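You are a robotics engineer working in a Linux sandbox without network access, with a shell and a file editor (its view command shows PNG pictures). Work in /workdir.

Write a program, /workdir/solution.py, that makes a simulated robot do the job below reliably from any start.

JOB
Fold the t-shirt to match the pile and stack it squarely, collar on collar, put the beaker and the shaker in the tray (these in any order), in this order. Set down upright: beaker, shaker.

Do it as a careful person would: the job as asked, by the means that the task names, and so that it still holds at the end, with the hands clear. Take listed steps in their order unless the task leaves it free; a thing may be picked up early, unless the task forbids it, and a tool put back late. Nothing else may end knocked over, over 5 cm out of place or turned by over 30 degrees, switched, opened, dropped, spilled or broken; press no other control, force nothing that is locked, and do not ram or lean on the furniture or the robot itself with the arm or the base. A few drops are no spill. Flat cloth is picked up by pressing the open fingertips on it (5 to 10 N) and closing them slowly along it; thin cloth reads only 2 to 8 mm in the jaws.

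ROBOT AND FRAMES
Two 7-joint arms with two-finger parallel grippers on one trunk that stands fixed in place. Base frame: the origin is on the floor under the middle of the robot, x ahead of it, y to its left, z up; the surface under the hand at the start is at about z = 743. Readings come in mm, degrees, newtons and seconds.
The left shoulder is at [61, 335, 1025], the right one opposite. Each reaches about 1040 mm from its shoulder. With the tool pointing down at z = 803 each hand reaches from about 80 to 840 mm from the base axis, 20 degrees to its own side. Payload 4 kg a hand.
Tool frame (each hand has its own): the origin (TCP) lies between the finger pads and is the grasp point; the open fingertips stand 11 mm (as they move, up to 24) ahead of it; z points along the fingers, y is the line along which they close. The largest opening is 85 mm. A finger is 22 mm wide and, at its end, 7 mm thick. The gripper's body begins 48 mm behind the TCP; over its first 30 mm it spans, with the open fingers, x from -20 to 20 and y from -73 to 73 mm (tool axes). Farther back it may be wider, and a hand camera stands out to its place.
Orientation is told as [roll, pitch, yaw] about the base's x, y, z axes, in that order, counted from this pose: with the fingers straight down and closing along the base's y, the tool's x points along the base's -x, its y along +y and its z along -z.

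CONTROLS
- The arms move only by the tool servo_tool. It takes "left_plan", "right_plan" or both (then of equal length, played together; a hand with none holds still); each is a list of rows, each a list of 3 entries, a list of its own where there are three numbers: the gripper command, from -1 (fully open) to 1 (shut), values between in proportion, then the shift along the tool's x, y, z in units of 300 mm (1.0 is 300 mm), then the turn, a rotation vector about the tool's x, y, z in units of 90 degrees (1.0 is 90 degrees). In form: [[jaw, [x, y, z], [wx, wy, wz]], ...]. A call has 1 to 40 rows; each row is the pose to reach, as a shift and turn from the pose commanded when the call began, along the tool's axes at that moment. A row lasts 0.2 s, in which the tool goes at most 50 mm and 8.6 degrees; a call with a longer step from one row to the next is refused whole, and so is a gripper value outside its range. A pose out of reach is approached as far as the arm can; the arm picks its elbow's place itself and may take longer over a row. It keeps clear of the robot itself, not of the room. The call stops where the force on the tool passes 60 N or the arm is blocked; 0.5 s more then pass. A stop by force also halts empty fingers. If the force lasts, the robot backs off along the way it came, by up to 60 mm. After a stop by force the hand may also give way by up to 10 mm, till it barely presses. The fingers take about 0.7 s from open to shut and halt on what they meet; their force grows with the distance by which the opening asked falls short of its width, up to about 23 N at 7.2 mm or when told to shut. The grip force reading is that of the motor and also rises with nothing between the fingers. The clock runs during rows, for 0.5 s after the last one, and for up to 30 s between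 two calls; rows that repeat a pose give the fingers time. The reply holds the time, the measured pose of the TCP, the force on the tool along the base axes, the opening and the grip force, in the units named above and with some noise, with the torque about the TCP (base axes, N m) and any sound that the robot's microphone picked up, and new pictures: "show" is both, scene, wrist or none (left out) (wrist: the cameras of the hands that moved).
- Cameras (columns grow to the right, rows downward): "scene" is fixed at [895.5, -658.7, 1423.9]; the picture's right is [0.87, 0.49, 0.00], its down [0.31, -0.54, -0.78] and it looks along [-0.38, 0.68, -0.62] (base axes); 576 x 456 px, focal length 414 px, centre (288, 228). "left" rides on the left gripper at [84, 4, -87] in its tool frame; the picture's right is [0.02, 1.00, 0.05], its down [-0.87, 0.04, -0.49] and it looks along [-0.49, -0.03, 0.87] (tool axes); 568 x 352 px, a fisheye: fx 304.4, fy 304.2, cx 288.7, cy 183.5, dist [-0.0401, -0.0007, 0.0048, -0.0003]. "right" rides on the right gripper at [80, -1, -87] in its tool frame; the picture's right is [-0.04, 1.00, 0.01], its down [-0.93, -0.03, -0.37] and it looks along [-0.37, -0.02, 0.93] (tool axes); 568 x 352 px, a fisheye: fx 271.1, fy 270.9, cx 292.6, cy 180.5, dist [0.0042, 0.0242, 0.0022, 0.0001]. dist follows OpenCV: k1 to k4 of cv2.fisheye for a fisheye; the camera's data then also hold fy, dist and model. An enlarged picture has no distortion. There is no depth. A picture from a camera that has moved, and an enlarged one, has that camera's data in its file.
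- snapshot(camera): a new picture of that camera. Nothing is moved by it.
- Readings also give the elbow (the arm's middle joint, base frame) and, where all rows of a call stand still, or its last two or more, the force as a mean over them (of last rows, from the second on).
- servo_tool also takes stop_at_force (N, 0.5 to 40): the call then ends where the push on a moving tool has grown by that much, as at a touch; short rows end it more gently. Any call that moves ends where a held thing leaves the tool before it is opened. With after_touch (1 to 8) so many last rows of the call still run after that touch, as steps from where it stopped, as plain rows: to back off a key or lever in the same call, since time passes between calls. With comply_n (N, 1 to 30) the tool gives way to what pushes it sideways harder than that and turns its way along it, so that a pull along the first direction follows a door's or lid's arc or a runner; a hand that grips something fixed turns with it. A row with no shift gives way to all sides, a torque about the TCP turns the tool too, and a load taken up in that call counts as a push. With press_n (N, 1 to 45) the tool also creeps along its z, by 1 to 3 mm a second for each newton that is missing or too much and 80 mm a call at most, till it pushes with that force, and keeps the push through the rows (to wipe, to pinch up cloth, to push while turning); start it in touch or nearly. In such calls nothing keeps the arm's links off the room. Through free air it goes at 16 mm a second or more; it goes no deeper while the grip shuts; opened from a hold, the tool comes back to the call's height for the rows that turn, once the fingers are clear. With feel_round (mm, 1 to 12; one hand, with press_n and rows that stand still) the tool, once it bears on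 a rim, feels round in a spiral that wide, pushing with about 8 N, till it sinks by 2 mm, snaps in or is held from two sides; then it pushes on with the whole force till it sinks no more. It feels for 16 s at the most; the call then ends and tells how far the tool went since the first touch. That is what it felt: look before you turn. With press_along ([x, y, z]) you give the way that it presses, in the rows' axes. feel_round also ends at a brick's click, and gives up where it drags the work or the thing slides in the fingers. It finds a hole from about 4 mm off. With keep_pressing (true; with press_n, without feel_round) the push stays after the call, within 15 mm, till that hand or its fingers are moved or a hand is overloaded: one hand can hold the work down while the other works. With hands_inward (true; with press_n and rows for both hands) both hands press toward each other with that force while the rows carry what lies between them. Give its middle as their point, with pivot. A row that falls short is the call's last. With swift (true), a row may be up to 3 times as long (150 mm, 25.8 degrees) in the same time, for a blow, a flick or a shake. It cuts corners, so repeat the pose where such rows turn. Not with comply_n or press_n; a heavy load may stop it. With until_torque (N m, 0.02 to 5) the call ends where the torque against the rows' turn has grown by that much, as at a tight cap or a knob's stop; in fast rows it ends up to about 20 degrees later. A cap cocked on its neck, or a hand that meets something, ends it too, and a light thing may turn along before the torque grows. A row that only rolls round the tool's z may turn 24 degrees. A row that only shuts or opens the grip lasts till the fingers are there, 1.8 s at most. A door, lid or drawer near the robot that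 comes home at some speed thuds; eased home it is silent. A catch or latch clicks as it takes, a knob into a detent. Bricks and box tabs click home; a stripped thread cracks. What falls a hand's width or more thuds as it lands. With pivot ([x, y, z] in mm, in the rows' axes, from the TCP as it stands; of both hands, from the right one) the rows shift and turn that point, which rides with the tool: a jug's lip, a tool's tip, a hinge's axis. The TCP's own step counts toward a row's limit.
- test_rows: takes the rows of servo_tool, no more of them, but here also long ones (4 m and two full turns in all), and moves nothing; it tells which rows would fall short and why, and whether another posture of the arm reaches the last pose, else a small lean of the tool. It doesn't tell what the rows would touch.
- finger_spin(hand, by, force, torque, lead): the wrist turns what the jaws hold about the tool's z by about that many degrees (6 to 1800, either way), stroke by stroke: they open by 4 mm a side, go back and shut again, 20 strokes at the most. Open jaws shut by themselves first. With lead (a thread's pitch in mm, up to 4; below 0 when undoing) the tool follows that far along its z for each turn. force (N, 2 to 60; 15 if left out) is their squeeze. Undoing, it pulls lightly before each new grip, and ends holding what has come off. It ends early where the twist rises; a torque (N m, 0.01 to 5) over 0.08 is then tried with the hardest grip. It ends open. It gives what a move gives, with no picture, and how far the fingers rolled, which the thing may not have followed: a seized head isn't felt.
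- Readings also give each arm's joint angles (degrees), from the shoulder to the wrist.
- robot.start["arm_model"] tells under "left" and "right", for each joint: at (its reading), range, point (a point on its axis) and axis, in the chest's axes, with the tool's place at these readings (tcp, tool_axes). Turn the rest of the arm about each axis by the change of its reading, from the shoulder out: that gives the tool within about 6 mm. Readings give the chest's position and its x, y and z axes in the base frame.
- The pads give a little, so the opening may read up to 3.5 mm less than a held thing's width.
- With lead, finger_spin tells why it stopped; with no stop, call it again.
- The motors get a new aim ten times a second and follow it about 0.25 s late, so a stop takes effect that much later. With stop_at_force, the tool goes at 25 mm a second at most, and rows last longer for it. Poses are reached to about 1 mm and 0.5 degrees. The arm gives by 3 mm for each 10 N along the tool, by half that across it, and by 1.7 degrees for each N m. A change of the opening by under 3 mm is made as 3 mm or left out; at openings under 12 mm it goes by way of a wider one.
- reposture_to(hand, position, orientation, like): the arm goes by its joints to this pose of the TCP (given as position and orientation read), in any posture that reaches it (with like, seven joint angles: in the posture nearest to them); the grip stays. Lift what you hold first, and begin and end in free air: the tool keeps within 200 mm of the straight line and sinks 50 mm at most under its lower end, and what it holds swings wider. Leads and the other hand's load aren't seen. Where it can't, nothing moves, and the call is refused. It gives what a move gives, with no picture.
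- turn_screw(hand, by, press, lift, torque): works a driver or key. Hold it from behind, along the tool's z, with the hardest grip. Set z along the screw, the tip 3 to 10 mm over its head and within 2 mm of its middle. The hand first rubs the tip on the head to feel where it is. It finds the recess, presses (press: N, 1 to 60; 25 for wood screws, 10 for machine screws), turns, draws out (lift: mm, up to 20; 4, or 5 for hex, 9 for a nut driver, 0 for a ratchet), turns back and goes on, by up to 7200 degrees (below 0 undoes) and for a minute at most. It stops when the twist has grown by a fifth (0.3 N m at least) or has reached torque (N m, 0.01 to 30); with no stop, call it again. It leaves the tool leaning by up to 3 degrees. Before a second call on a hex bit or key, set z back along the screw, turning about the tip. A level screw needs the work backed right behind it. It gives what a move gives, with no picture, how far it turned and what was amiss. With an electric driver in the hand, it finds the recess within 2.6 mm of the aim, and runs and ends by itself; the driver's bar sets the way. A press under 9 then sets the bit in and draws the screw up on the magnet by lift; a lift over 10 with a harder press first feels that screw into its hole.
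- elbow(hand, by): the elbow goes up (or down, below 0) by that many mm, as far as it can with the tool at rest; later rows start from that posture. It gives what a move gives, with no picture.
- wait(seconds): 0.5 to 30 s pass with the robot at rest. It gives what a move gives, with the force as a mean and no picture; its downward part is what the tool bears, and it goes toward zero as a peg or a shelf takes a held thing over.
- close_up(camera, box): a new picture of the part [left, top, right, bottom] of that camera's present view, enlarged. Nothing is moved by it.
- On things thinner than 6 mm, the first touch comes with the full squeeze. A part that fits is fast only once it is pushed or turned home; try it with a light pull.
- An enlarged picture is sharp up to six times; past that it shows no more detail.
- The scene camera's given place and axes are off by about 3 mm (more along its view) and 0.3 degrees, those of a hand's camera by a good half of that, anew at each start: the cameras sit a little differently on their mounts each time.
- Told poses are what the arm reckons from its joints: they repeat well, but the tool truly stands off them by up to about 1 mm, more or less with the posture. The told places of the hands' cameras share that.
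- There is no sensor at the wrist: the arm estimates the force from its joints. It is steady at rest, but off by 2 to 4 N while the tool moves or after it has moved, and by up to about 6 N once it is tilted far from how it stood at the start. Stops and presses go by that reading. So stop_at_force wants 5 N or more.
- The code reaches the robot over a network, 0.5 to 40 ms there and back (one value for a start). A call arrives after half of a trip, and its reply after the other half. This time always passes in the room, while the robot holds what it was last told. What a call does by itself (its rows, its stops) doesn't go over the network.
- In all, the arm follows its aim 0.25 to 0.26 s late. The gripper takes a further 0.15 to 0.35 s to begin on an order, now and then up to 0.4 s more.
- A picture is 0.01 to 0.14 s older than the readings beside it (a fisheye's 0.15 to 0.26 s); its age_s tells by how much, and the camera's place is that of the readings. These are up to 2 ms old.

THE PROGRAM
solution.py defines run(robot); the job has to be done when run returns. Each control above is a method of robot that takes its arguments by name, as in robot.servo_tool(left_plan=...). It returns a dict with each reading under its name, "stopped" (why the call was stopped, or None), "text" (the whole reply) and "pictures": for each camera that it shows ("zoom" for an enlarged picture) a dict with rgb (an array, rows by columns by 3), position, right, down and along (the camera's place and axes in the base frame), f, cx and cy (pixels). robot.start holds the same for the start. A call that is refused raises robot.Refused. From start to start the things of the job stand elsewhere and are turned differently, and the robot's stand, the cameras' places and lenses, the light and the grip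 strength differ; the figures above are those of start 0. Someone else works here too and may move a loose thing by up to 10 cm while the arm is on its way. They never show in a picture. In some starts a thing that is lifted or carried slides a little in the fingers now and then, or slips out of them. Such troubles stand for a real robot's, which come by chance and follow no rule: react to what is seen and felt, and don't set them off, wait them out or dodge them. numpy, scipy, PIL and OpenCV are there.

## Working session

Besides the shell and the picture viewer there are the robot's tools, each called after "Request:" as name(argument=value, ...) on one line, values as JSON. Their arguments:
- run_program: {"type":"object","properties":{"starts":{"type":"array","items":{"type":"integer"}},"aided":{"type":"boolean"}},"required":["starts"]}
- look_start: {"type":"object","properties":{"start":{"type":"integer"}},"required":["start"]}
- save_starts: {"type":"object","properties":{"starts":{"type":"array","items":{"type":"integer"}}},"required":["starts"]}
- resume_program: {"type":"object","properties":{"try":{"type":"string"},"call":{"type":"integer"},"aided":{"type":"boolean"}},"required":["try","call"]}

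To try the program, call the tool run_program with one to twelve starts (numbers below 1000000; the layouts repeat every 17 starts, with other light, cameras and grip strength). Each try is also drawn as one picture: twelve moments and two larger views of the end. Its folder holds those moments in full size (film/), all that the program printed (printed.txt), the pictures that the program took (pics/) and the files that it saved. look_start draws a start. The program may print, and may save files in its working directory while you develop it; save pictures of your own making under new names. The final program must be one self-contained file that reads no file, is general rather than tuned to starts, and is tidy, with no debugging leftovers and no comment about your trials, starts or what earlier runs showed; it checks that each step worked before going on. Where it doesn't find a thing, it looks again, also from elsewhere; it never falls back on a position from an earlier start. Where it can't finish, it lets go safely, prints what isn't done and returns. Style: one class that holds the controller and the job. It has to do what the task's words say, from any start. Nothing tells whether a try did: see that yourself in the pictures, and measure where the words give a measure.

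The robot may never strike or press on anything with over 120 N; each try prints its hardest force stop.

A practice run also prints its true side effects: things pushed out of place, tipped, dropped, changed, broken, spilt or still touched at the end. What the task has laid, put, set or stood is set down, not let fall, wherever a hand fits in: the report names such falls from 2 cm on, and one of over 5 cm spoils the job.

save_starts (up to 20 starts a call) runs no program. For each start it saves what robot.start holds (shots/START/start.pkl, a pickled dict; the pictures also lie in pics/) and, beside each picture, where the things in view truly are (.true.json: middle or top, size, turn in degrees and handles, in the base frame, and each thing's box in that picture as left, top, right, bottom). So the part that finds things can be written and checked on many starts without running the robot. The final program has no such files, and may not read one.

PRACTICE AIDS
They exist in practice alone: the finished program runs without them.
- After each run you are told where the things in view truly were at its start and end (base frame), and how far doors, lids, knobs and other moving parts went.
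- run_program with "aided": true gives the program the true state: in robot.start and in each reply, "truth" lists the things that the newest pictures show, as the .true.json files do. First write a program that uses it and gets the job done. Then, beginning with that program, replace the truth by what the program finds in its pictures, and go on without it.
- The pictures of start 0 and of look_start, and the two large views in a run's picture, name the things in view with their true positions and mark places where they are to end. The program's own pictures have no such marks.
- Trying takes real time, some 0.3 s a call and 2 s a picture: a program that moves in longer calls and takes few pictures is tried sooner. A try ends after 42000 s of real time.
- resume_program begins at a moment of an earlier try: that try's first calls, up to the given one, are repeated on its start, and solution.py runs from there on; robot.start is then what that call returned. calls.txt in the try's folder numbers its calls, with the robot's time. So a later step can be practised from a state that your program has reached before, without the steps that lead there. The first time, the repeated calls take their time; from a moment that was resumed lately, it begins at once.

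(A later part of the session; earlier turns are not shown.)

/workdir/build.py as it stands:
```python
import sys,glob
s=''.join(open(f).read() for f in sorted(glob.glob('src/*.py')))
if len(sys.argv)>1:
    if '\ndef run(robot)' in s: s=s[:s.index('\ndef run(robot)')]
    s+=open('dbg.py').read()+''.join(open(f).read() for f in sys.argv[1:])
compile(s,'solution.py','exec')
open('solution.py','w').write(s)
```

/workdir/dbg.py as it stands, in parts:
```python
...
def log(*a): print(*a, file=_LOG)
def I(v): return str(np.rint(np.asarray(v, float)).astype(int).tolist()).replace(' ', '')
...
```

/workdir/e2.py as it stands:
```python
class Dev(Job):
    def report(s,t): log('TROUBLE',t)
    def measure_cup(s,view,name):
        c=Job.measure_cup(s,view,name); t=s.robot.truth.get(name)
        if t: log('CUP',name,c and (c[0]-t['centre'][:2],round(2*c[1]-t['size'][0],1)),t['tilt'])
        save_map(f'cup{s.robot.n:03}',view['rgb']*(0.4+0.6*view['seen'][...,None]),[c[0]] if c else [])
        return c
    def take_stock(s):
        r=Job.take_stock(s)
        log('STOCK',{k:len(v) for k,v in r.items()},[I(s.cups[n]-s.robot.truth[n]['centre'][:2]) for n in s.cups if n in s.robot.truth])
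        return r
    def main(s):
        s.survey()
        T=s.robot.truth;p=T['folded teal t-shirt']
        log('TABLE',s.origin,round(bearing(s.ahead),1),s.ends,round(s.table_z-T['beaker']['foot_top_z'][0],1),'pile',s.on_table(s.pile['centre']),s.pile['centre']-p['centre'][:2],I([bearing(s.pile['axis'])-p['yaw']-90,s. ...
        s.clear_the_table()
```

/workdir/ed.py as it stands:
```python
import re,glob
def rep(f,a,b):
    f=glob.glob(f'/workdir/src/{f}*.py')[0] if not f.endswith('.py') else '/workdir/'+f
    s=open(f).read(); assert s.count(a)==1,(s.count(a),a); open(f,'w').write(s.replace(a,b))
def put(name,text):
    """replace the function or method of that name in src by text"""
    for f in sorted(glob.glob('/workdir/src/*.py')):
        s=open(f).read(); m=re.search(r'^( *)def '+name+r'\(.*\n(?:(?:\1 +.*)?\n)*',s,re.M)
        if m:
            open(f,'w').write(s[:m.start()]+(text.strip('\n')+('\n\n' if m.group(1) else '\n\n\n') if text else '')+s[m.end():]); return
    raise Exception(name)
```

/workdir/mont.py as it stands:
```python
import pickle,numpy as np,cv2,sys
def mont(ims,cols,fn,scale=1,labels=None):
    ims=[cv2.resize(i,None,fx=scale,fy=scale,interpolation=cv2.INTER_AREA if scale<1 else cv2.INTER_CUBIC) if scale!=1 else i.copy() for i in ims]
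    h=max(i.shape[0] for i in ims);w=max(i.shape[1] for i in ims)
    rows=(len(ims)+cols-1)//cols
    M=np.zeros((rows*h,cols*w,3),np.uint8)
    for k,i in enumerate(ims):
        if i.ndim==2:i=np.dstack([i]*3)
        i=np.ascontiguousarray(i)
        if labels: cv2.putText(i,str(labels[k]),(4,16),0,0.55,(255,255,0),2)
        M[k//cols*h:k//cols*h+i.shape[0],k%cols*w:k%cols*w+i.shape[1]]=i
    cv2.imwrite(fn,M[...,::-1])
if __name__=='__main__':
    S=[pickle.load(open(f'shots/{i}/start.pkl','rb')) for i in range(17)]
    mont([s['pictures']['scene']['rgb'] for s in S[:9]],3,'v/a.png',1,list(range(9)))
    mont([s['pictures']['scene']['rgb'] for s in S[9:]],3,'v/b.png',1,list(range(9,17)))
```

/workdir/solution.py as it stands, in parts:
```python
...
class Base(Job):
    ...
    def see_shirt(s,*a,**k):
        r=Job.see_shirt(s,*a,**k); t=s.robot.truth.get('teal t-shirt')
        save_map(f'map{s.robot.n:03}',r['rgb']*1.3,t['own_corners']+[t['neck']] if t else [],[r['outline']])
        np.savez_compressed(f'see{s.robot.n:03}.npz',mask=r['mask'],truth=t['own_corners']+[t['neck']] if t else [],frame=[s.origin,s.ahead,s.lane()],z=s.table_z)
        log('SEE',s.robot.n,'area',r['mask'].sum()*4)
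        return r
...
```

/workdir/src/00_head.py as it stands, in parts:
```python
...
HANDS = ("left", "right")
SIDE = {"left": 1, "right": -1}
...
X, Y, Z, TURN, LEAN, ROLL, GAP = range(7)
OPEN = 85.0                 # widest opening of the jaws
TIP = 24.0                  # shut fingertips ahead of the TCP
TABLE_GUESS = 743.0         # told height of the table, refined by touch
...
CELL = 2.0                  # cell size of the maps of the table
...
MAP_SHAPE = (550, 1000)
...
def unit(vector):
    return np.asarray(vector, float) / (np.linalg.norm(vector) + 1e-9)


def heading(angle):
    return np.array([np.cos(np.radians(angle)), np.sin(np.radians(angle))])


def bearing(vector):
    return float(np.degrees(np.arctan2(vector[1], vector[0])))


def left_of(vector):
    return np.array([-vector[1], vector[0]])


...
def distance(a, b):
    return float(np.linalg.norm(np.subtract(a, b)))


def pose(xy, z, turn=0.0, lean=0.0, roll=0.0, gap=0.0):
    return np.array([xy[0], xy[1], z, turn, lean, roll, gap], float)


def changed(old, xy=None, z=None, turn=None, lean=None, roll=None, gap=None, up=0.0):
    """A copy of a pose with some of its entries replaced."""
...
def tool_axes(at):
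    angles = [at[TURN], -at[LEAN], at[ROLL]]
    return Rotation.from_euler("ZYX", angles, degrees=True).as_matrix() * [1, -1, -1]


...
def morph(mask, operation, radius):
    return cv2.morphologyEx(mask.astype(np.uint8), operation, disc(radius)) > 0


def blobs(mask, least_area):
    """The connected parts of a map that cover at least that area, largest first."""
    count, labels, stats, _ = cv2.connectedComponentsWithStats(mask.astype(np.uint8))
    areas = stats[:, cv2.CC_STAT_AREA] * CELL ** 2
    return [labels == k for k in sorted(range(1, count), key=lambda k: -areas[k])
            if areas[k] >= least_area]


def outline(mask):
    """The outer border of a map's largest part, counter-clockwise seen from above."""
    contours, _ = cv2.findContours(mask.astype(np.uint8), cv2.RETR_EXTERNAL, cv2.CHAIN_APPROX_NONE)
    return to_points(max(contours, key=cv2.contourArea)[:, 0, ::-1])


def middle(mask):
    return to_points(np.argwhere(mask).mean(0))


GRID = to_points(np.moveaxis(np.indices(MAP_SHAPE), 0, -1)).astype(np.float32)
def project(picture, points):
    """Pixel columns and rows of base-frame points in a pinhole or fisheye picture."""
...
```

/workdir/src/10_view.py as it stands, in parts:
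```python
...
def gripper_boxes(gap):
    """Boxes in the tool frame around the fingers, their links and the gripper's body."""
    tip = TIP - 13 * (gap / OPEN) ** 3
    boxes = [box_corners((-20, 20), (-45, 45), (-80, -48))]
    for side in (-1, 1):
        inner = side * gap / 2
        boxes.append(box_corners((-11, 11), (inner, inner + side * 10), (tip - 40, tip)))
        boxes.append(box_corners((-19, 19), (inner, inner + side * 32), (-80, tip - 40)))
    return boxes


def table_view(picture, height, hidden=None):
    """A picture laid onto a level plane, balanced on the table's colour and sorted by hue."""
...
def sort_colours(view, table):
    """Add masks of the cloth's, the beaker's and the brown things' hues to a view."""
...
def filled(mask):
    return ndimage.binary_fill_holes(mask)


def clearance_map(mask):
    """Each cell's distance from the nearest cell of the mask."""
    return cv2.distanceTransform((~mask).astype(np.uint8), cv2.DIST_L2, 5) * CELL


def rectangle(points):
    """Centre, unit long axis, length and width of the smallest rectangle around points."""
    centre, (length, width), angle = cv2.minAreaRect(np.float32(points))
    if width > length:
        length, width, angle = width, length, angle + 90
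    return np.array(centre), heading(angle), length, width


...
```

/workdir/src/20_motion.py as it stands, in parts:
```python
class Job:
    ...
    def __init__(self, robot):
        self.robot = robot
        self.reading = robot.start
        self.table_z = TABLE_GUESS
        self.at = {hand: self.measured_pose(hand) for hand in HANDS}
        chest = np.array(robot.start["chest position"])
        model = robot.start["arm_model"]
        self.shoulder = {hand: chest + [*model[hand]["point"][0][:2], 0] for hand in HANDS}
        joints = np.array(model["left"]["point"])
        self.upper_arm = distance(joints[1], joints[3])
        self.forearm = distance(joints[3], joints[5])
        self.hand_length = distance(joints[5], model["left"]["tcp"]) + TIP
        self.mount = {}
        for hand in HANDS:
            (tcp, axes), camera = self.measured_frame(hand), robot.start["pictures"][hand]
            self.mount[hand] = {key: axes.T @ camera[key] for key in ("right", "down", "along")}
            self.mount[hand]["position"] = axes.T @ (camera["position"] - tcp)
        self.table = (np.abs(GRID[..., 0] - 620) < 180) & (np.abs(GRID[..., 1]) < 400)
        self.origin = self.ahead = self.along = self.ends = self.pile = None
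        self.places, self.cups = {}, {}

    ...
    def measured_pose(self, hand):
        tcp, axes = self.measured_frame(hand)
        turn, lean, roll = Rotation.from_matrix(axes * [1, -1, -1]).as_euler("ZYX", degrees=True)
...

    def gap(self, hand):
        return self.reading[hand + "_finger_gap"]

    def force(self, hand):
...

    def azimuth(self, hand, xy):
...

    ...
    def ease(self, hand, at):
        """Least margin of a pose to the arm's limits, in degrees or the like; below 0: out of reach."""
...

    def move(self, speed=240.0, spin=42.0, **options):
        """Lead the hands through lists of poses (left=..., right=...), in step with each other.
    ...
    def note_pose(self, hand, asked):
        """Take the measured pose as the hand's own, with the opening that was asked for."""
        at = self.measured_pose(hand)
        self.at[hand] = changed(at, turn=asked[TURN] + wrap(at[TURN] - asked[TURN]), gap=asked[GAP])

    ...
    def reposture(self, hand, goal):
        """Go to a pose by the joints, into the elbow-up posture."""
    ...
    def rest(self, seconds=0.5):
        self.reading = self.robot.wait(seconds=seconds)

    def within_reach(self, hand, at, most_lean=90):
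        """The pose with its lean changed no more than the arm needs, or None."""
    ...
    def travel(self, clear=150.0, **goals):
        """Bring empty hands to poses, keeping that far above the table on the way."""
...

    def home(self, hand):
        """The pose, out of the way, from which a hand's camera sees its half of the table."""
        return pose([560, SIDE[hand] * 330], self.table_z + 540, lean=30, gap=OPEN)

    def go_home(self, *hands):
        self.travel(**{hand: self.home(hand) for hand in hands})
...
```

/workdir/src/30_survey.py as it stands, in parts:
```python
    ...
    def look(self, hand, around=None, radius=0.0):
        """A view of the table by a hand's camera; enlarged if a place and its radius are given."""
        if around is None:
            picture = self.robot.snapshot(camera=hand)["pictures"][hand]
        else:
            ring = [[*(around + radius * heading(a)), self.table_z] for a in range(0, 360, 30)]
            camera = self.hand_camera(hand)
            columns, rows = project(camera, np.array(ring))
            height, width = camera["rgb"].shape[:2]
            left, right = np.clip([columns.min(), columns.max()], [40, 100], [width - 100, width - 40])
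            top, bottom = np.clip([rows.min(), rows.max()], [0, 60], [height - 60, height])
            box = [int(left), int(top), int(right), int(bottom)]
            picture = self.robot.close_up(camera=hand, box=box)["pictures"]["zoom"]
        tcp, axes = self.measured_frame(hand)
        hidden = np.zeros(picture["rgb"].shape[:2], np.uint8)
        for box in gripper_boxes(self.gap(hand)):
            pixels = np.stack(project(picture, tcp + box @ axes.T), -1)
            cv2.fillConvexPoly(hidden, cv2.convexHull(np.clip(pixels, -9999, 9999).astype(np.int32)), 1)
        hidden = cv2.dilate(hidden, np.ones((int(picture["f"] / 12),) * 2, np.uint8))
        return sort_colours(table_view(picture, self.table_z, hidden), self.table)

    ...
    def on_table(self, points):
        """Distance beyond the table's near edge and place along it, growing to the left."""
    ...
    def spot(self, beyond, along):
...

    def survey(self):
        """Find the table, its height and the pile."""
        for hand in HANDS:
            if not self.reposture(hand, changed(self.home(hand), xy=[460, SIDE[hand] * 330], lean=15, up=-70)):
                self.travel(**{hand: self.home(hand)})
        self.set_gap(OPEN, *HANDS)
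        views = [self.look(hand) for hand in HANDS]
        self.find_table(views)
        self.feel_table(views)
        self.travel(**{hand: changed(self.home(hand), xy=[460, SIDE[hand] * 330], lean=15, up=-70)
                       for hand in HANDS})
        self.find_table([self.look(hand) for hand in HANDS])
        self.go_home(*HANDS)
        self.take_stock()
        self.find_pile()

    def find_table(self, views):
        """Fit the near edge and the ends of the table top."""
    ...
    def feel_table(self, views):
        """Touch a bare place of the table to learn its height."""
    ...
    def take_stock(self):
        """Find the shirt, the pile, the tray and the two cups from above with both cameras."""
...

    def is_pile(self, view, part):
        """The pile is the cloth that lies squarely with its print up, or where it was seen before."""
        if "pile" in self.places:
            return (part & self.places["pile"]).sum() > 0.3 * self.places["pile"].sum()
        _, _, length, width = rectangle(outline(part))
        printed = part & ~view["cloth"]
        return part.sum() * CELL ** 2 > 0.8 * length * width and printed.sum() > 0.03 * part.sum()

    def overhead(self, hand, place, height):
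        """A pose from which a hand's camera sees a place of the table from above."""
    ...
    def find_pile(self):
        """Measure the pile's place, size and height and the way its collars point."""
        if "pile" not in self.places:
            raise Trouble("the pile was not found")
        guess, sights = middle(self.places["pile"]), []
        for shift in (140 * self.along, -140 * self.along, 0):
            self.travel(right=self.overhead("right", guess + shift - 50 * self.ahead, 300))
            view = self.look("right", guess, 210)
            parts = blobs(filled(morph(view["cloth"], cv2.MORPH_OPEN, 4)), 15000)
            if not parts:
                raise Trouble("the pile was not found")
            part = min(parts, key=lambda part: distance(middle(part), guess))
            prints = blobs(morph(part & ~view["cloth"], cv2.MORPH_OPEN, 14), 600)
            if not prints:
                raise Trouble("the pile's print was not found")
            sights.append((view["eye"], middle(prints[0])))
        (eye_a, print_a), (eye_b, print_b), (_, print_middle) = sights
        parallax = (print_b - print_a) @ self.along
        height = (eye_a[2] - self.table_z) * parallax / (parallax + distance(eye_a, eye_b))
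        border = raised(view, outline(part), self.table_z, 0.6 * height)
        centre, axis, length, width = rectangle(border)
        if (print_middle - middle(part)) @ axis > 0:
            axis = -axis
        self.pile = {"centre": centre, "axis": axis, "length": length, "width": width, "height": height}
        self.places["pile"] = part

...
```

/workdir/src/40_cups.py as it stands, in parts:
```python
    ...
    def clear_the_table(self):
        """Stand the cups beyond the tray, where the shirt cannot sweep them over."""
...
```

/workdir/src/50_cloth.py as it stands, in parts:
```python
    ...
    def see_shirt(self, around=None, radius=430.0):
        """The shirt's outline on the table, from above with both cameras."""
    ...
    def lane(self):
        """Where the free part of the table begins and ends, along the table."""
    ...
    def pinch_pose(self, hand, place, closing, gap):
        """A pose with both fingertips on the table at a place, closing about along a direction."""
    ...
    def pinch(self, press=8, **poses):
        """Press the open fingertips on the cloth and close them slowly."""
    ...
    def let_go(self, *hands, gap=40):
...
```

Request:
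run_program(starts=[0,2,4,5,9,16], aided=true)

```text
start 0: the program ran to its end; ended at 221 s after 115 calls; force stops 0; side effects: shop tee is still touched; picture: runs/006_start0/film.png
truly, at the start (base frame, mm): teal t-shirt middle [475.0, 452.0, 776.0], its own corners (two of the hem, then the upper outer ends) [[474.0, 404.0, 744.0], [449.0, 466.0, 744.0], [413.0, 526.0, 744.0], [535.0, 402.0, 744.0]], the middle of its top edge [453.0, 483.0, 795.0], 18% lying open; beaker middle [627.0, 324.0, 773.0], turned -146.0 degrees; tray top [701.0, -247.0, 748.0], turned -99.0 degrees; shaker middle [686.0, 497.0, 779.0], turned -111.0 degrees; folded teal t-shirt middle [482.0, -285.0, 774.0], turned -84.0 degrees; folded teal t-shirt middle [494.0, -278.0, 753.0], turned -87.0 degrees
truly, at the end (base frame, mm): teal t-shirt middle [544.0, 266.0, 1245.0], its own corners (two of the hem, then the upper outer ends) [[517.0, 439.0, 1292.0], [516.0, 433.0, 1311.0], [577.0, 145.0, 1206.0], [517.0, 182.0, 1096.0]], the middle of its top edge [507.0, 104.0, 1290.0], 23% lying open; beaker middle [763.0, -473.0, 773.0], turned -176.0 degrees; tray top [701.0, -247.0, 748.0], turned -99.0 degrees; shaker middle [840.0, -377.0, 779.0], turned 173.0 degrees
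^^^^^^^^
  File "solution.py", line 949, in two
    f0=(s.force('right')-s.force('left'))@s.along/2
       ~~~~~~~~~~~~~~~~~~~~~~~~~~~~~~~~~~^~~~~~~~
ValueError: matmul: Input operand 1 has a mismatch in its core dimension 0, with gufunc signature (n?,k),(k,m?)->(n?,m?) (size 2 is different from 3)

start 2: the program ran to its end; ended at 28 s after 16 calls; force stops 0; side effects: none; picture: runs/006_start2/film.png
truly, at the start (base frame, mm): teal t-shirt middle [582.0, 338.0, 764.0], its own corners (two of the hem, then the upper outer ends) [[553.0, 299.0, 732.0], [569.0, 363.0, 732.0], [574.0, 433.0, 732.0], [602.0, 262.0, 732.0]], the middle of its top edge [582.0, 376.0, 783.0], 19% lying open; beaker middle [707.0, 174.0, 760.0], turned 42.0 degrees; tray top [606.0, -423.0, 736.0], turned -102.0 degrees; shaker middle [795.0, 263.0, 771.0], turned 44.0 degrees; folded teal t-shirt middle [424.0, -380.0, 762.0], turned -99.0 degrees; folded teal t-shirt middle [437.0, -377.0, 741.0], turned -102.0 degrees
truly, at the end (base frame, mm): teal t-shirt middle [582.0, 338.0, 764.0], its own corners (two of the hem, then the upper outer ends) [[553.0, 299.0, 732.0], [569.0, 363.0, 732.0], [574.0, 433.0, 732.0], [602.0, 262.0, 732.0]], the middle of its top edge [582.0, 376.0, 783.0], 19% lying open; beaker middle [707.0, 174.0, 760.0], turned 42.0 degrees; tray top [606.0, -423.0, 736.0], turned -102.0 degrees; shaker middle [795.0, 263.0, 771.0], turned 44.0 degrees; folded teal t-shirt middle [424.0, -380.0, 762.0], turned -99.0 degrees; folded teal t-shirt middle [437.0, -377.0, 741.0], turned -102.0 degrees; tray middle [606.0, -423.0, 738.0], turned -102.0 degrees
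File "solution.py", line 912, in main
    s.survey()
    ~~~~~~~~^^
  File "solution.py", line 443, in survey
    self.find_pile()
    ~~~~~~~~~~~~~~^^
  File "solution.py", line 539, in find_pile
    raise Trouble("the pile's print was not found")
<run_path>.Trouble: the pile's print was not found

start 4: the program ran to its end; ended at 26 s after 14 calls; force stops 0; side effects: none; picture: runs/006_start4/film.png
truly, at the start (base frame, mm): teal t-shirt middle [533.0, 222.0, 774.0], its own corners (two of the hem, then the upper outer ends) [[512.0, 178.0, 742.0], [514.0, 245.0, 742.0], [505.0, 314.0, 742.0], [567.0, 152.0, 742.0]], the middle of its top edge [525.0, 259.0, 793.0], 18% lying open; beaker middle [756.0, 92.0, 769.0], turned 60.0 degrees; tray top [545.0, -509.0, 745.0], turned -112.0 degrees; shaker middle [669.0, -2.0, 778.0], turned -35.0 degrees; folded teal t-shirt middle [348.0, -492.0, 772.0], turned -103.0 degrees; folded teal t-shirt middle [358.0, -492.0, 751.0], turned -105.0 degrees; tray middle [545.0, -509.0, 748.0], turned -112.0 degrees
truly, at the end (base frame, mm): teal t-shirt middle [533.0, 222.0, 774.0], its own corners (two of the hem, then the upper outer ends) [[512.0, 178.0, 742.0], [514.0, 245.0, 742.0], [505.0, 314.0, 742.0], [567.0, 152.0, 742.0]], the middle of its top edge [525.0, 259.0, 793.0], 18% lying open; beaker middle [756.0, 92.0, 769.0], turned 60.0 degrees; tray top [545.0, -509.0, 745.0], turned -112.0 degrees; shaker middle [669.0, -2.0, 778.0], turned -35.0 degrees
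   ~~~~~~~~^^
  File "solution.py", line 912, in main
    s.survey()
    ~~~~~~~~^^
  File "solution.py", line 443, in survey
    self.find_pile()
    ~~~~~~~~~~~~~~^^
  File "solution.py", line 528, in find_pile
    raise Trouble("the pile was not found")
<run_path>.Trouble: the pile was not found

start 5: the program ran to its end; ended at 27 s after 16 calls; force stops 0; side effects: none; picture: runs/006_start5/film.png
truly, at the start (base frame, mm): teal t-shirt middle [579.0, 180.0, 778.0], its own corners (two of the hem, then the upper outer ends) [[563.0, 134.0, 746.0], [558.0, 201.0, 746.0], [541.0, 269.0, 746.0], [621.0, 114.0, 745.0]], the middle of its top edge [567.0, 216.0, 796.0], 18% lying open; beaker middle [752.0, 394.0, 770.0], turned 89.0 degrees; tray top [766.0, -434.0, 749.0], turned -96.0 degrees; shaker middle [701.0, 236.0, 780.0], turned 171.0 degrees; folded teal t-shirt middle [569.0, -484.0, 775.0], turned -90.0 degrees; folded teal t-shirt middle [579.0, -481.0, 754.0], turned -93.0 degrees; tray middle [766.0, -434.0, 752.0], turned -96.0 degrees
truly, at the end (base frame, mm): teal t-shirt middle [579.0, 180.0, 778.0], its own corners (two of the hem, then the upper outer ends) [[563.0, 134.0, 746.0], [558.0, 201.0, 746.0], [541.0, 269.0, 746.0], [621.0, 114.0, 745.0]], the middle of its top edge [567.0, 216.0, 796.0], 18% lying open; beaker middle [752.0, 394.0, 770.0], turned 89.0 degrees; tray top [766.0, -434.0, 749.0], turned -96.0 degrees; shaker middle [701.0, 236.0, 780.0], turned 171.0 degrees; folded teal t-shirt middle [569.0, -484.0, 775.0], turned -90.0 degrees; folded teal t-shirt middle [579.0, -481.0, 754.0], turned -93.0 degrees; tray middle [766.0, -434.0, 752.0], turned -96.0 degrees
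File "solution.py", line 912, in main
    s.survey()
    ~~~~~~~~^^
  File "solution.py", line 443, in survey
    self.find_pile()
    ~~~~~~~~~~~~~~^^
  File "solution.py", line 539, in find_pile
    raise Trouble("the pile's print was not found")
<run_path>.Trouble: the pile's print was not found

start 9: the program ran to its end; ended at 29 s after 16 calls; force stops 0; side effects: none; picture: runs/006_start9/film.png
truly, at the start (base frame, mm): teal t-shirt middle [448.0, 167.0, 764.0], its own corners (two of the hem, then the upper outer ends) [[442.0, 119.0, 733.0], [424.0, 183.0, 732.0], [394.0, 247.0, 733.0], [502.0, 111.0, 732.0]], the middle of its top edge [429.0, 200.0, 783.0], 18% lying open; beaker middle [526.0, 297.0, 757.0], turned 75.0 degrees; tray top [774.0, -459.0, 736.0], turned -75.0 degrees; shaker middle [607.0, 30.0, 768.0], turned 117.0 degrees; folded teal t-shirt middle [572.0, -479.0, 762.0], turned -78.0 degrees; folded teal t-shirt middle [582.0, -474.0, 741.0], turned -80.0 degrees
truly, at the end (base frame, mm): teal t-shirt middle [448.0, 167.0, 764.0], its own corners (two of the hem, then the upper outer ends) [[442.0, 119.0, 733.0], [424.0, 183.0, 732.0], [394.0, 247.0, 733.0], [502.0, 111.0, 732.0]], the middle of its top edge [429.0, 200.0, 783.0], 18% lying open; beaker middle [526.0, 297.0, 757.0], turned 75.0 degrees; tray top [774.0, -459.0, 736.0], turned -75.0 degrees; shaker middle [607.0, 30.0, 768.0], turned 117.0 degrees; folded teal t-shirt middle [572.0, -479.0, 762.0], turned -78.0 degrees; folded teal t-shirt middle [582.0, -474.0, 741.0], turned -80.0 degrees
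File "solution.py", line 912, in main
    s.survey()
    ~~~~~~~~^^
  File "solution.py", line 443, in survey
    self.find_pile()
    ~~~~~~~~~~~~~~^^
  File "solution.py", line 539, in find_pile
    raise Trouble("the pile's print was not found")
<run_path>.Trouble: the pile's print was not found

start 16: the program ran to its end; ended at 28 s after 16 calls; force stops 0; side effects: none; picture: runs/006_start16/film.png
truly, at the start (base frame, mm): teal t-shirt middle [399.0, 292.0, 774.0], its own corners (two of the hem, then the upper outer ends) [[366.0, 256.0, 742.0], [389.0, 319.0, 742.0], [401.0, 388.0, 742.0], [411.0, 215.0, 742.0]], the middle of its top edge [403.0, 330.0, 793.0], 18% lying open; beaker middle [608.0, 256.0, 771.0], turned 132.0 degrees; tray top [620.0, -410.0, 745.0], turned -82.0 degrees; shaker middle [530.0, 246.0, 780.0], turned -142.0 degrees; folded teal t-shirt middle [425.0, -431.0, 772.0], turned -82.0 degrees; folded teal t-shirt middle [436.0, -424.0, 751.0], turned -84.0 degrees
truly, at the end (base frame, mm): teal t-shirt middle [399.0, 292.0, 774.0], its own corners (two of the hem, then the upper outer ends) [[366.0, 256.0, 742.0], [389.0, 319.0, 742.0], [401.0, 388.0, 742.0], [411.0, 215.0, 742.0]], the middle of its top edge [403.0, 330.0, 793.0], 18% lying open; beaker middle [608.0, 256.0, 771.0], turned 132.0 degrees; tray top [620.0, -410.0, 745.0], turned -82.0 degrees; shaker middle [530.0, 246.0, 780.0], turned -142.0 degrees; folded teal t-shirt middle [425.0, -431.0, 772.0], turned -82.0 degrees; folded teal t-shirt middle [436.0, -424.0, 751.0], turned -84.0 degrees; tray middle [620.0, -410.0, 748.0], turned -82.0 degrees
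File "solution.py", line 912, in main
    s.survey()
    ~~~~~~~~^^
  File "solution.py", line 443, in survey
    self.find_pile()
    ~~~~~~~~~~~~~~^^
  File "solution.py", line 539, in find_pile
    raise Trouble("the pile's print was not found")
<run_path>.Trouble: the pile's print was not found
```

```bash
cd /workdir; for d in runs/006_*; do echo; echo $d; grep -E '^(TABLE|CUP|THERE|TROUB|VARI|SEE|STRE|END)' $d/log.txt | head -40 | sed "s/[(')]//g; s/CUP //; s/THERE //; s/STRETCH/S/" | tr '\n' ';' | cut -c1-800; done
```

```text
runs/006_start0
TABLE [330.   0.] 1.5 [-619.2  744.2] pile [ 144.8 -285.1] [0.2 3.7] [1,224,185,35];beaker [5,7], 2 0;True;shaker [5,26], -9 0;False;shaker [0,3], -4 0;True;shaker [1,0], -3 0;True;VARIANT radial 1 gap 60;SEE 83 area 24920;SEE 95 area 33560;SEE 106 area 50128;END w644 cpu3;

runs/006_start16
END w24 cpu1;

runs/006_start2
END w24 cpu1;

runs/006_start4
END w22 cpu1;

runs/006_start5
END w23 cpu1;

runs/006_start9
END w25 cpu1;
```

```bash
cd /workdir; d=runs/006_start0; grep -E 'pinch|main<run|two' $d/log.txt | grep servo | grep -v travel | tail -16 | sed -E 's/ j\[[^]]*\]//g; s/<main<run//' | cut -c1-170; python3 - <<'E'
import cv2,glob
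from mont import mont
d='runs/006_start0'
ims=[cv2.imread(f)[130:500,100:620,::-1] for f in sorted(glob.glob(d+'/map*'))]
z=sorted(glob.glob(d+'/pics/*zoom.png'))
ims+=[cv2.resize(cv2.imread(f)[...,::-1],(370,370),interpolation=cv2.INTER_AREA) for f in (z[-6],z[-3],glob.glob('runs/006_start2/pics/*zoom.png')[0],glob.glob('runs/006_start5/pics/*zoom.png')[0])]
ims+=[cv2.imread(sorted(glob.glob('runs/006_start4/pics/*right.png'))[-1])[:,:520,::-1],cv2.imread(sorted(glob.glob(d+'/film/*'))[-1])[:370,:520,::-1]]
mont(ims,3,'v/a.png')
E
```

```text
#86 servo pinch w144 t152.4 L[560,449] h10.0 [86,0,0] g60.5 F[-0.2 -0.1  3.6]
#87 servo pinch w210 t157.1 L[562,450] h12.1 [86,0,-1] g8.8 F[-0.3 -0.1  8.5]
#88 servo main<run<_run_code w269 t162.6 L[554,53] h676.6 [-26,55,0] g7.2 F[-1.5 -0.6 -1.8]
#89 servo main<run<_run_code w278 t163.5 L[551,-12] h740.0 [-35,60,0] g7.2 F[-3.   1.3 -2.3]
#90 servo main<run<_run_code w336 t169.2 L[538,664] h27.6 [35,0,0] g6.8 F[-0.3 -0.2  0. ]
#92 servo let_go w362 t172.2 L[536,664] h116.8 [35,0,0] g39.6 F[ 0.8 -1.  -0.7]
#98 servo pinch w374 t180.9 L[493,423] h9.2 [4,0,0] g59.9 F[ 0.1 -0.4 -1.9]
#99 servo pinch w419 t185.6 L[495,424] h4.5 [4,0,0] g7.2 F[-1.2  0.5  8.2]
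#100 servo main<run<_run_code w458 t190.5 L[552,-10] h735.9 [-34,59,-2] g6.8 F[-1.4 -0.3 -0.8]
#101 servo main<run<_run_code w496 t195.4 L[541,668] h30.0 [35,0,-1] g6.8 F[0.2 0.2 0.1]
#103 servo let_go w512 t197.7 L[540,667] h119.8 [35,0,0] g39.6 F[-0.1  0.4 -0.4]
#112 servo pinch<two<main w528 t211.2 L[537,699] h6.8 [6,0,0] g59.9 F[-1.1 -1.4 -0.6] R[586,345] h14.4 [30,30,0] g59.9 F[ 2.6 -0.5  0. ]
#113 servo pinch<two<main w591 t216.6 L[540,697] h5.2 [6,0,0] g7.9 F[ 0.4 -3.3  9.3] R[594,354] h10.2 [30,31,0] g6.5 F[ 2.3  1.4 10.1]
#114 servo two w644 t220.9 L[521,436] h551.8 [2,45,0] g7.6 F[-1.4 -1.5 -1.3] R[532,114] h553.0 [2,44,-1] g4.9 F[2.6 0.6 0.7]
```

View /workdir/v/a.png

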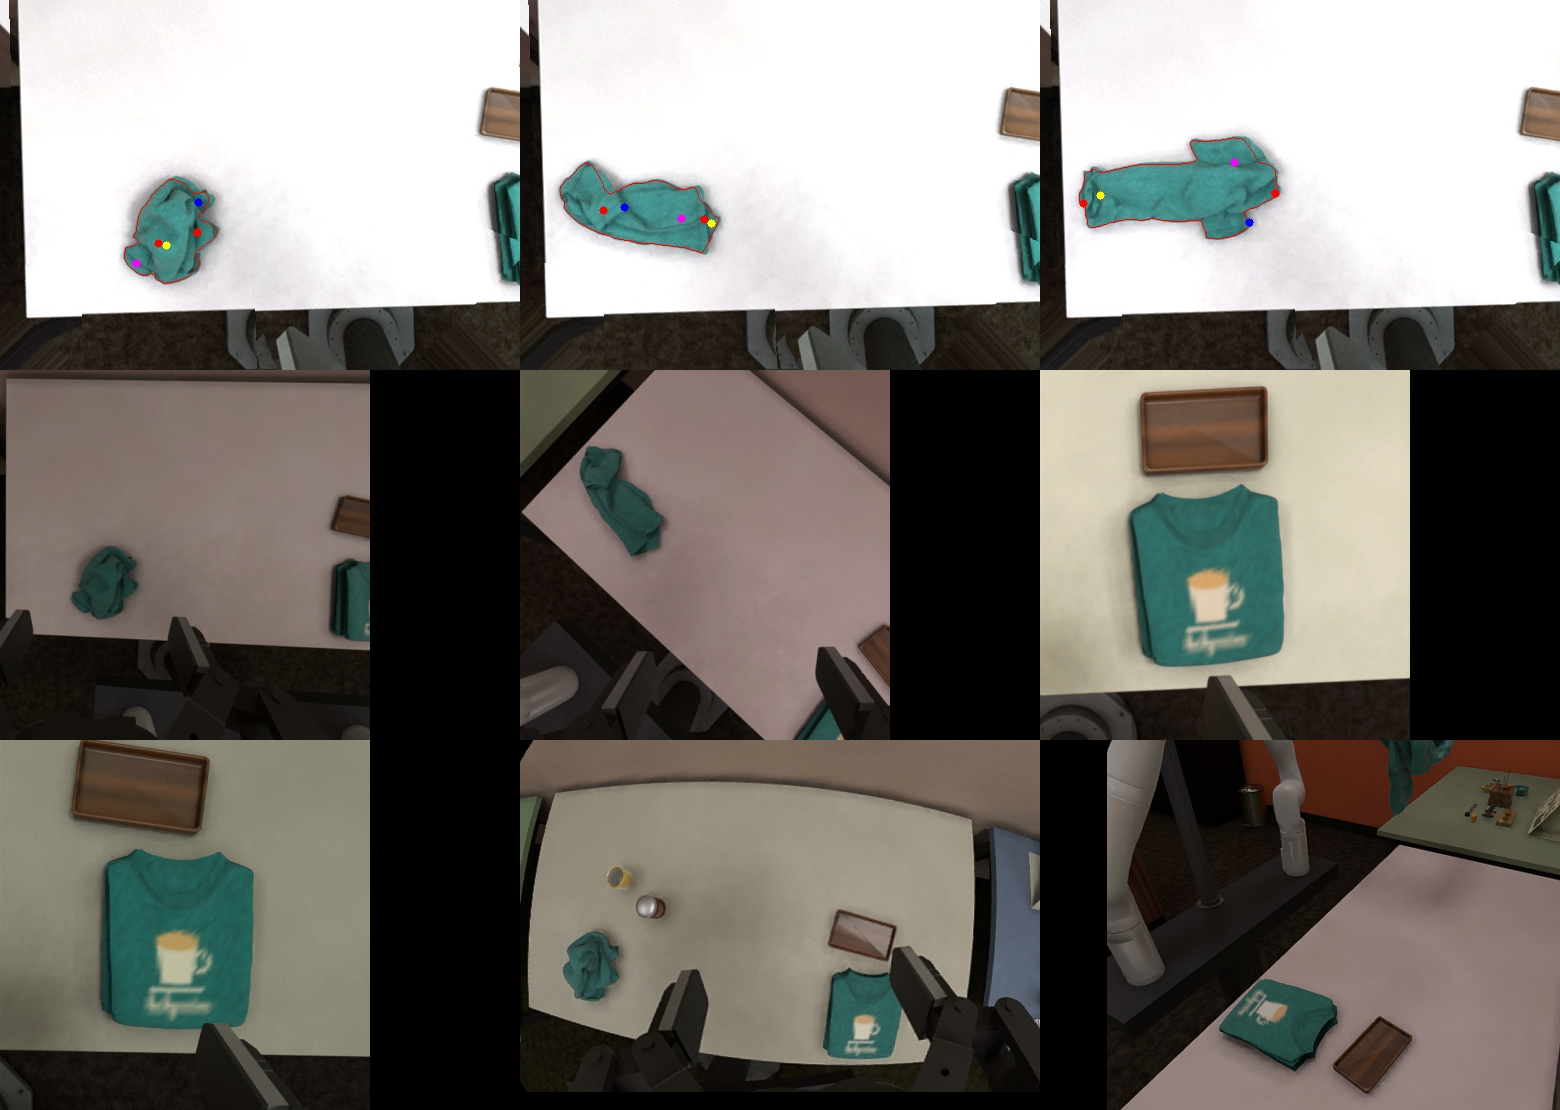

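```bash
cd /workdir; cat > off.py <<'E'
import glob,json,pickle,sys
exec(''.join(open(f).read() for f in sorted(glob.glob('/workdir/src/*.py'))))
from mont import mont
np.set_printoptions(precision=2,suppress=True,linewidth=200)
def pic(f):
    p=json.load(open(f[:-4]+'.json'));p['rgb']=np.ascontiguousarray(cv2.imread(f)[...,::-1]);return p
E
cat > t2.py <<'E'
from off import *
ims=[]
for f,z in((glob.glob('runs/006_start2/pics/*zoom.png')[0],731),(glob.glob('runs/006_start5/pics/*zoom.png')[0],745),(sorted(glob.glob('runs/006_start4/pics/*right.png'))[-1],741)):
    v=sort_colours(table_view(pic(f),z),GRID[...,0]>400)
    im=(v['rgb']*150).clip(0,255).astype(np.uint8);im[v['cloth'],0]=200
    ims.append(im[::-1,::-1][230:520,560:860])
    part=blobs(filled(morph(v["cloth"], cv2.MORPH_OPEN, 4)), 15000)[0]
    print([p.sum() for p in blobs(morph(part & ~v["cloth"], cv2.MORPH_OPEN, 14), 60)])
mont(ims,3,'v/a.png')
E
python3 t2.py
```

```text
[np.int64(989)]
[np.int64(857)]
[np.int64(943)]
```

View /workdir/v/a.png

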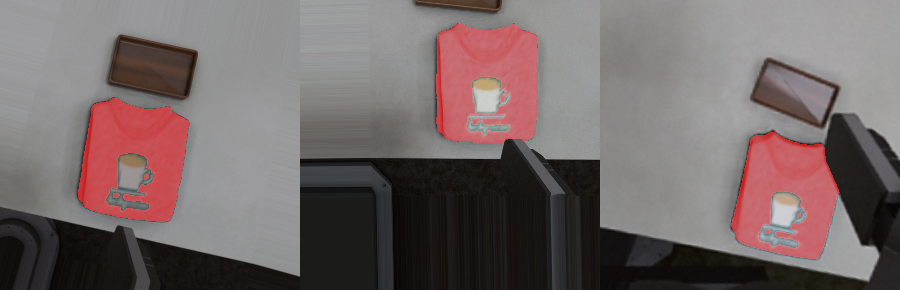

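```bash
cd /workdir; cat > t2.py <<'E'
from off import *
ims=[]
for d,f,k in(('runs/006_start2',glob.glob('runs/006_start2/pics/*zoom.png')[0],-1),('runs/006_start4',sorted(glob.glob('runs/006_start4/pics/*right.png'))[-1],-1)):
    at=pickle.load(open(d+'/meta.pkl','rb'))[k]['at']['right'];p=pic(f);axes=tool_axes(at);tcp=at[:3]-TIP*axes[:,2]
    im=p['rgb'].copy()
    for box in gripper_boxes(85):
        px=np.stack(project(p,tcp+box@axes.T),-1)
        cv2.polylines(im,[cv2.convexHull(np.clip(px,-9999,9999).astype(np.int32))],True,(255,0,0))
    ims.append(im)
mont(ims,3,'v/a.png',.7)
E
python3 t2.py
```

```text
(no output)
```

View /workdir/v/a.png

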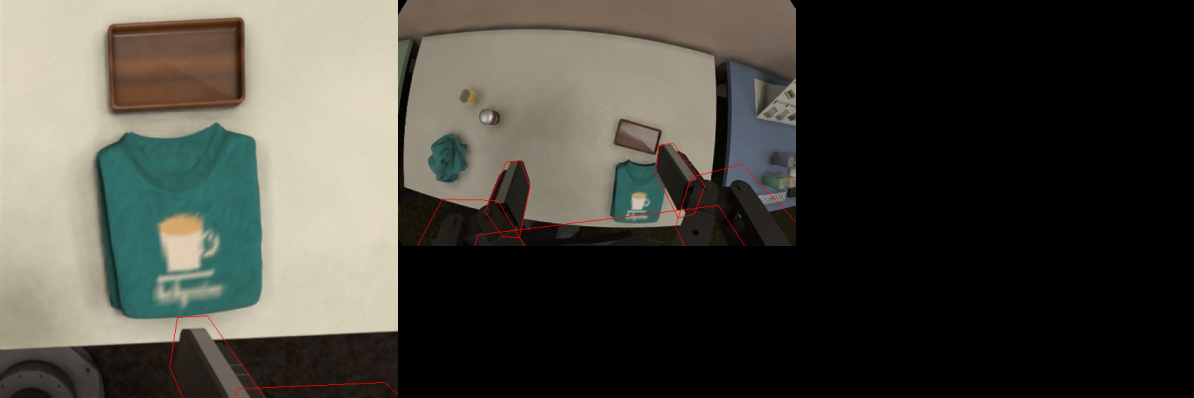

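```bash
cd /workdir; python3 - <<'E'
from ed import *
rep('10','(-45, 45), (-80, -48))','(-45, 45), (-80, -60))')
rep('10','''def clearance_map''','''def hull(mask):
    corners = cv2.convexHull(np.argwhere(mask)[:, ::-1].astype(np.int32))
    return cv2.fillConvexPoly(np.zeros(MAP_SHAPE, np.uint8), corners, 1) > 0


def clearance_map''')
rep('30','picture["f"] / 12','picture["f"] / 22')
rep('30','''        if around is None:
            picture =''','''        if not self.settled:
            self.rest()
        if around is None:
            picture =''')
rep('20','''        self.reading = self.robot.wait(seconds=seconds)
''','''        self.reading = self.robot.wait(seconds=seconds)
        self.settled = True
''')
rep('20','''        at = self.measured_pose(hand)
''','''        at, self.settled = self.measured_pose(hand), False
''')
rep('20','''        self.table_z = TABLE_GUESS
''','''        self.table_z, self.settled = TABLE_GUESS, True
''')
put('home','''
    def home(self, hand):
        """The pose, out of the way, from which a hand's camera sees its half of the table."""
        return pose(self.spot(90, SIDE[hand] * 330), self.table_z + 520, lean=30, gap=OPEN)
''')
rep('20','''        self.origin = self.ahead = self.along = self.ends = self.pile = None
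''','''        self.origin, self.ahead, self.along = np.array([250.0, 0.0]), heading(0), heading(90)
        self.ends = self.pile = None
''')
put('survey','''
    def survey(self):
        """Find the table, its height and the things on it."""
        for hand in HANDS:
            self.reposture(hand, changed(self.home(hand), up=-60))
        self.go_home(*HANDS)
        views = [self.look(hand) for hand in HANDS]
        self.find_table(views)
        self.feel_table(views)
        self.go_home(*HANDS)
        self.find_table([self.look(hand) for hand in HANDS])
        self.take_stock()
        self.find_pile()
''')
put('is_pile','''
    def is_pile(self, view, part):
        """The pile is the cloth that lies squarely with its print up, or where it was seen before."""
        if "pile" in self.places:
            return (part & self.places["pile"]).sum() > 0.3 * self.places["pile"].sum()
        _, _, length, width = rectangle(outline(part))
        printed = morph(hull(part), cv2.MORPH_ERODE, 35) & view["seen"] & ~view["cloth"]
        return hull(part).sum() * CELL ** 2 > 0.82 * length * width and printed.sum() > 0.04 * part.sum()
''')
rep('30','guess + shift - 50 * self.ahead','guess + shift - 60 * self.ahead')
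rep('30','morph(part & ~view["cloth"], cv2.MORPH_OPEN, 14)','morph(hull(part) & ~view["cloth"], cv2.MORPH_OPEN, 14)')
s=open('e3.py').read()
open('base.py','w').write(s[:s.index('class Dev')].replace("r['rgb']*1.3","r['rgb']*1.15"))
E
cat > e3.py <<'E'
class Dev(Base):
    def side_pic(s,place,h):
        for d,lean,turn in(([-130,-330],95,65),([-200,-250],95,50),([-60,-330],85,75)):
            at=pose(place+d,s.table_z+h,turn,lean,0,85)
            if s.ease('right',at)>0:
                s.travel(right=at); s.robot.close_up(camera='right',box=[104,0,464,280]); return
    def see(s,c):
        sh=s.see_shirt(c,340); c=middle(sh['mask']); r=np.linalg.norm(sh['outline']-c,axis=1).max()+30
        s.go_home('right')
        for d in([-130,0],[-50,90],[20,0],[-50,-90]):
            s.travel(left=s.overhead('left',c+d,max(260,r*1.4))); s.look('left',c,r)
        return sh
    def grip(s,h,sh,tip,depth=15):
        inward=unit(middle(sh['mask']&(np.linalg.norm(GRID-tip,axis=-1)<40))-tip)
        return s.pinch_pose(h,tip+inward*depth,inward if s.radial else left_of(inward),s.g)
    def one(s,sh,tip,shake):
        s.pinch(left=s.grip('left',sh,tip))
        vc=np.mean(s.lane())
        top=s.spot(200,vc-250); end=s.spot(200,vc+270)
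        hi=s.within_reach('left',pose(top,s.table_z+560,s.azimuth('left',top),30))
        a=s.at['left']
        s.move(left=[changed(a,up=60),changed(a,up=330,lean=20,turn=(a[TURN]+hi[TURN])/2),hi],spin=70)
        s.side_pic(top,330)
        if shake:
            hi=s.at['left'].copy()
            s.move(left=[changed(hi,up=-140),hi]*3,speed=740); s.rest()
            s.robot.close_up(camera='right',box=[104,0,464,280])
        s.move(left=s.within_reach('left',pose(end,s.table_z+30,s.at['left'][TURN])))
        s.let_go('left')
        return s.see(s.spot(200,vc+40))
    def main(s):
        s.survey()
        T=s.robot.truth;p=T['folded teal t-shirt']
        log('TABLE',s.origin,round(bearing(s.ahead),1),s.ends,'pile',s.on_table(s.pile['centre']),s.pile['centre']-p['centre'][:2],I([bearing(s.pile['axis'])-p['yaw']-90,s.pile['length'],s.pile['width'],s.pile['height']]))
        k=int(T['teal t-shirt']['centre'][0])
        s.clear_the_table()
        mode,s.radial,s.g={582:('A',1,40),579:('A',0,40),533:('B2',1,40),448:('B3',0,40),399:('B3',1,30),455:('B2',0,30)}[k]
        log('VARIANT',mode,s.radial,s.g)
        C=lambda:np.array(s.robot.truth['teal t-shirt']['own_corners'])[:,:2]
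        sh=s.see(middle(s.places['shirt']))
        if mode=='A':
            sh=s.two(sh,C()[2],C()[3],600)
            sh=s.two(sh,C()[0],C()[1],400)
        else:
            sh=s.one(sh,C()[int(mode[1])],1)
            o=sh['outline']; sh=s.one(sh,o[np.argmin(o@s.along)],0)
            o=sh['outline']; sh=s.two(sh,o[np.argmin(o@s.along)],o[np.argmax(o@s.along)],650)
    def two(s,sh,a,b,most):
        if (a-b)@s.along<0: a,b=b,a
        P={h:s.grip(h,sh,tip) for h,tip in zip(HANDS,(a,b))}
        s.pinch(**P)
        w=distance(P['left'][:2],P['right'][:2])-10; vc=np.mean(s.lane())-20; t=bearing(s.ahead)
        if most==600: w=300
        def pair(u,h,w,lean): return {k:s.within_reach(k,pose(s.spot(u,vc+SIDE[k]*w/2),s.table_z+h,t,lean)) for k in HANDS}
        q=pair(200,480,w,30)
        s.move(spin=70,**{h:[changed(s.at[h],up=60),q[h]] for h in HANDS})
        F=lambda:(s.force('right')-s.force('left'))[:2]@s.along/2
        f0=F()
        while w<most:
            w+=25; s.move(**pair(200,480,w,30))
            f=F()-f0
            log('STRETCH',round(w),round(f,1),s.gap('left'),s.gap('right'))
            if f>2.5 or min(s.gap(h) for h in HANDS)<0.4: break
        s.robot.snapshot(camera='scene')
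        w-=15
        Q=[pair(470,440,w,45),pair(260,230,w,20),pair(50,25,w,0)]
        s.move(**{h:[q[h] for q in Q] for h in HANDS})
        s.let_go(*HANDS)
        return s.see(s.spot(230,vc))
E
python3 build.py base.py e3.py
```

```text
(no output)
```

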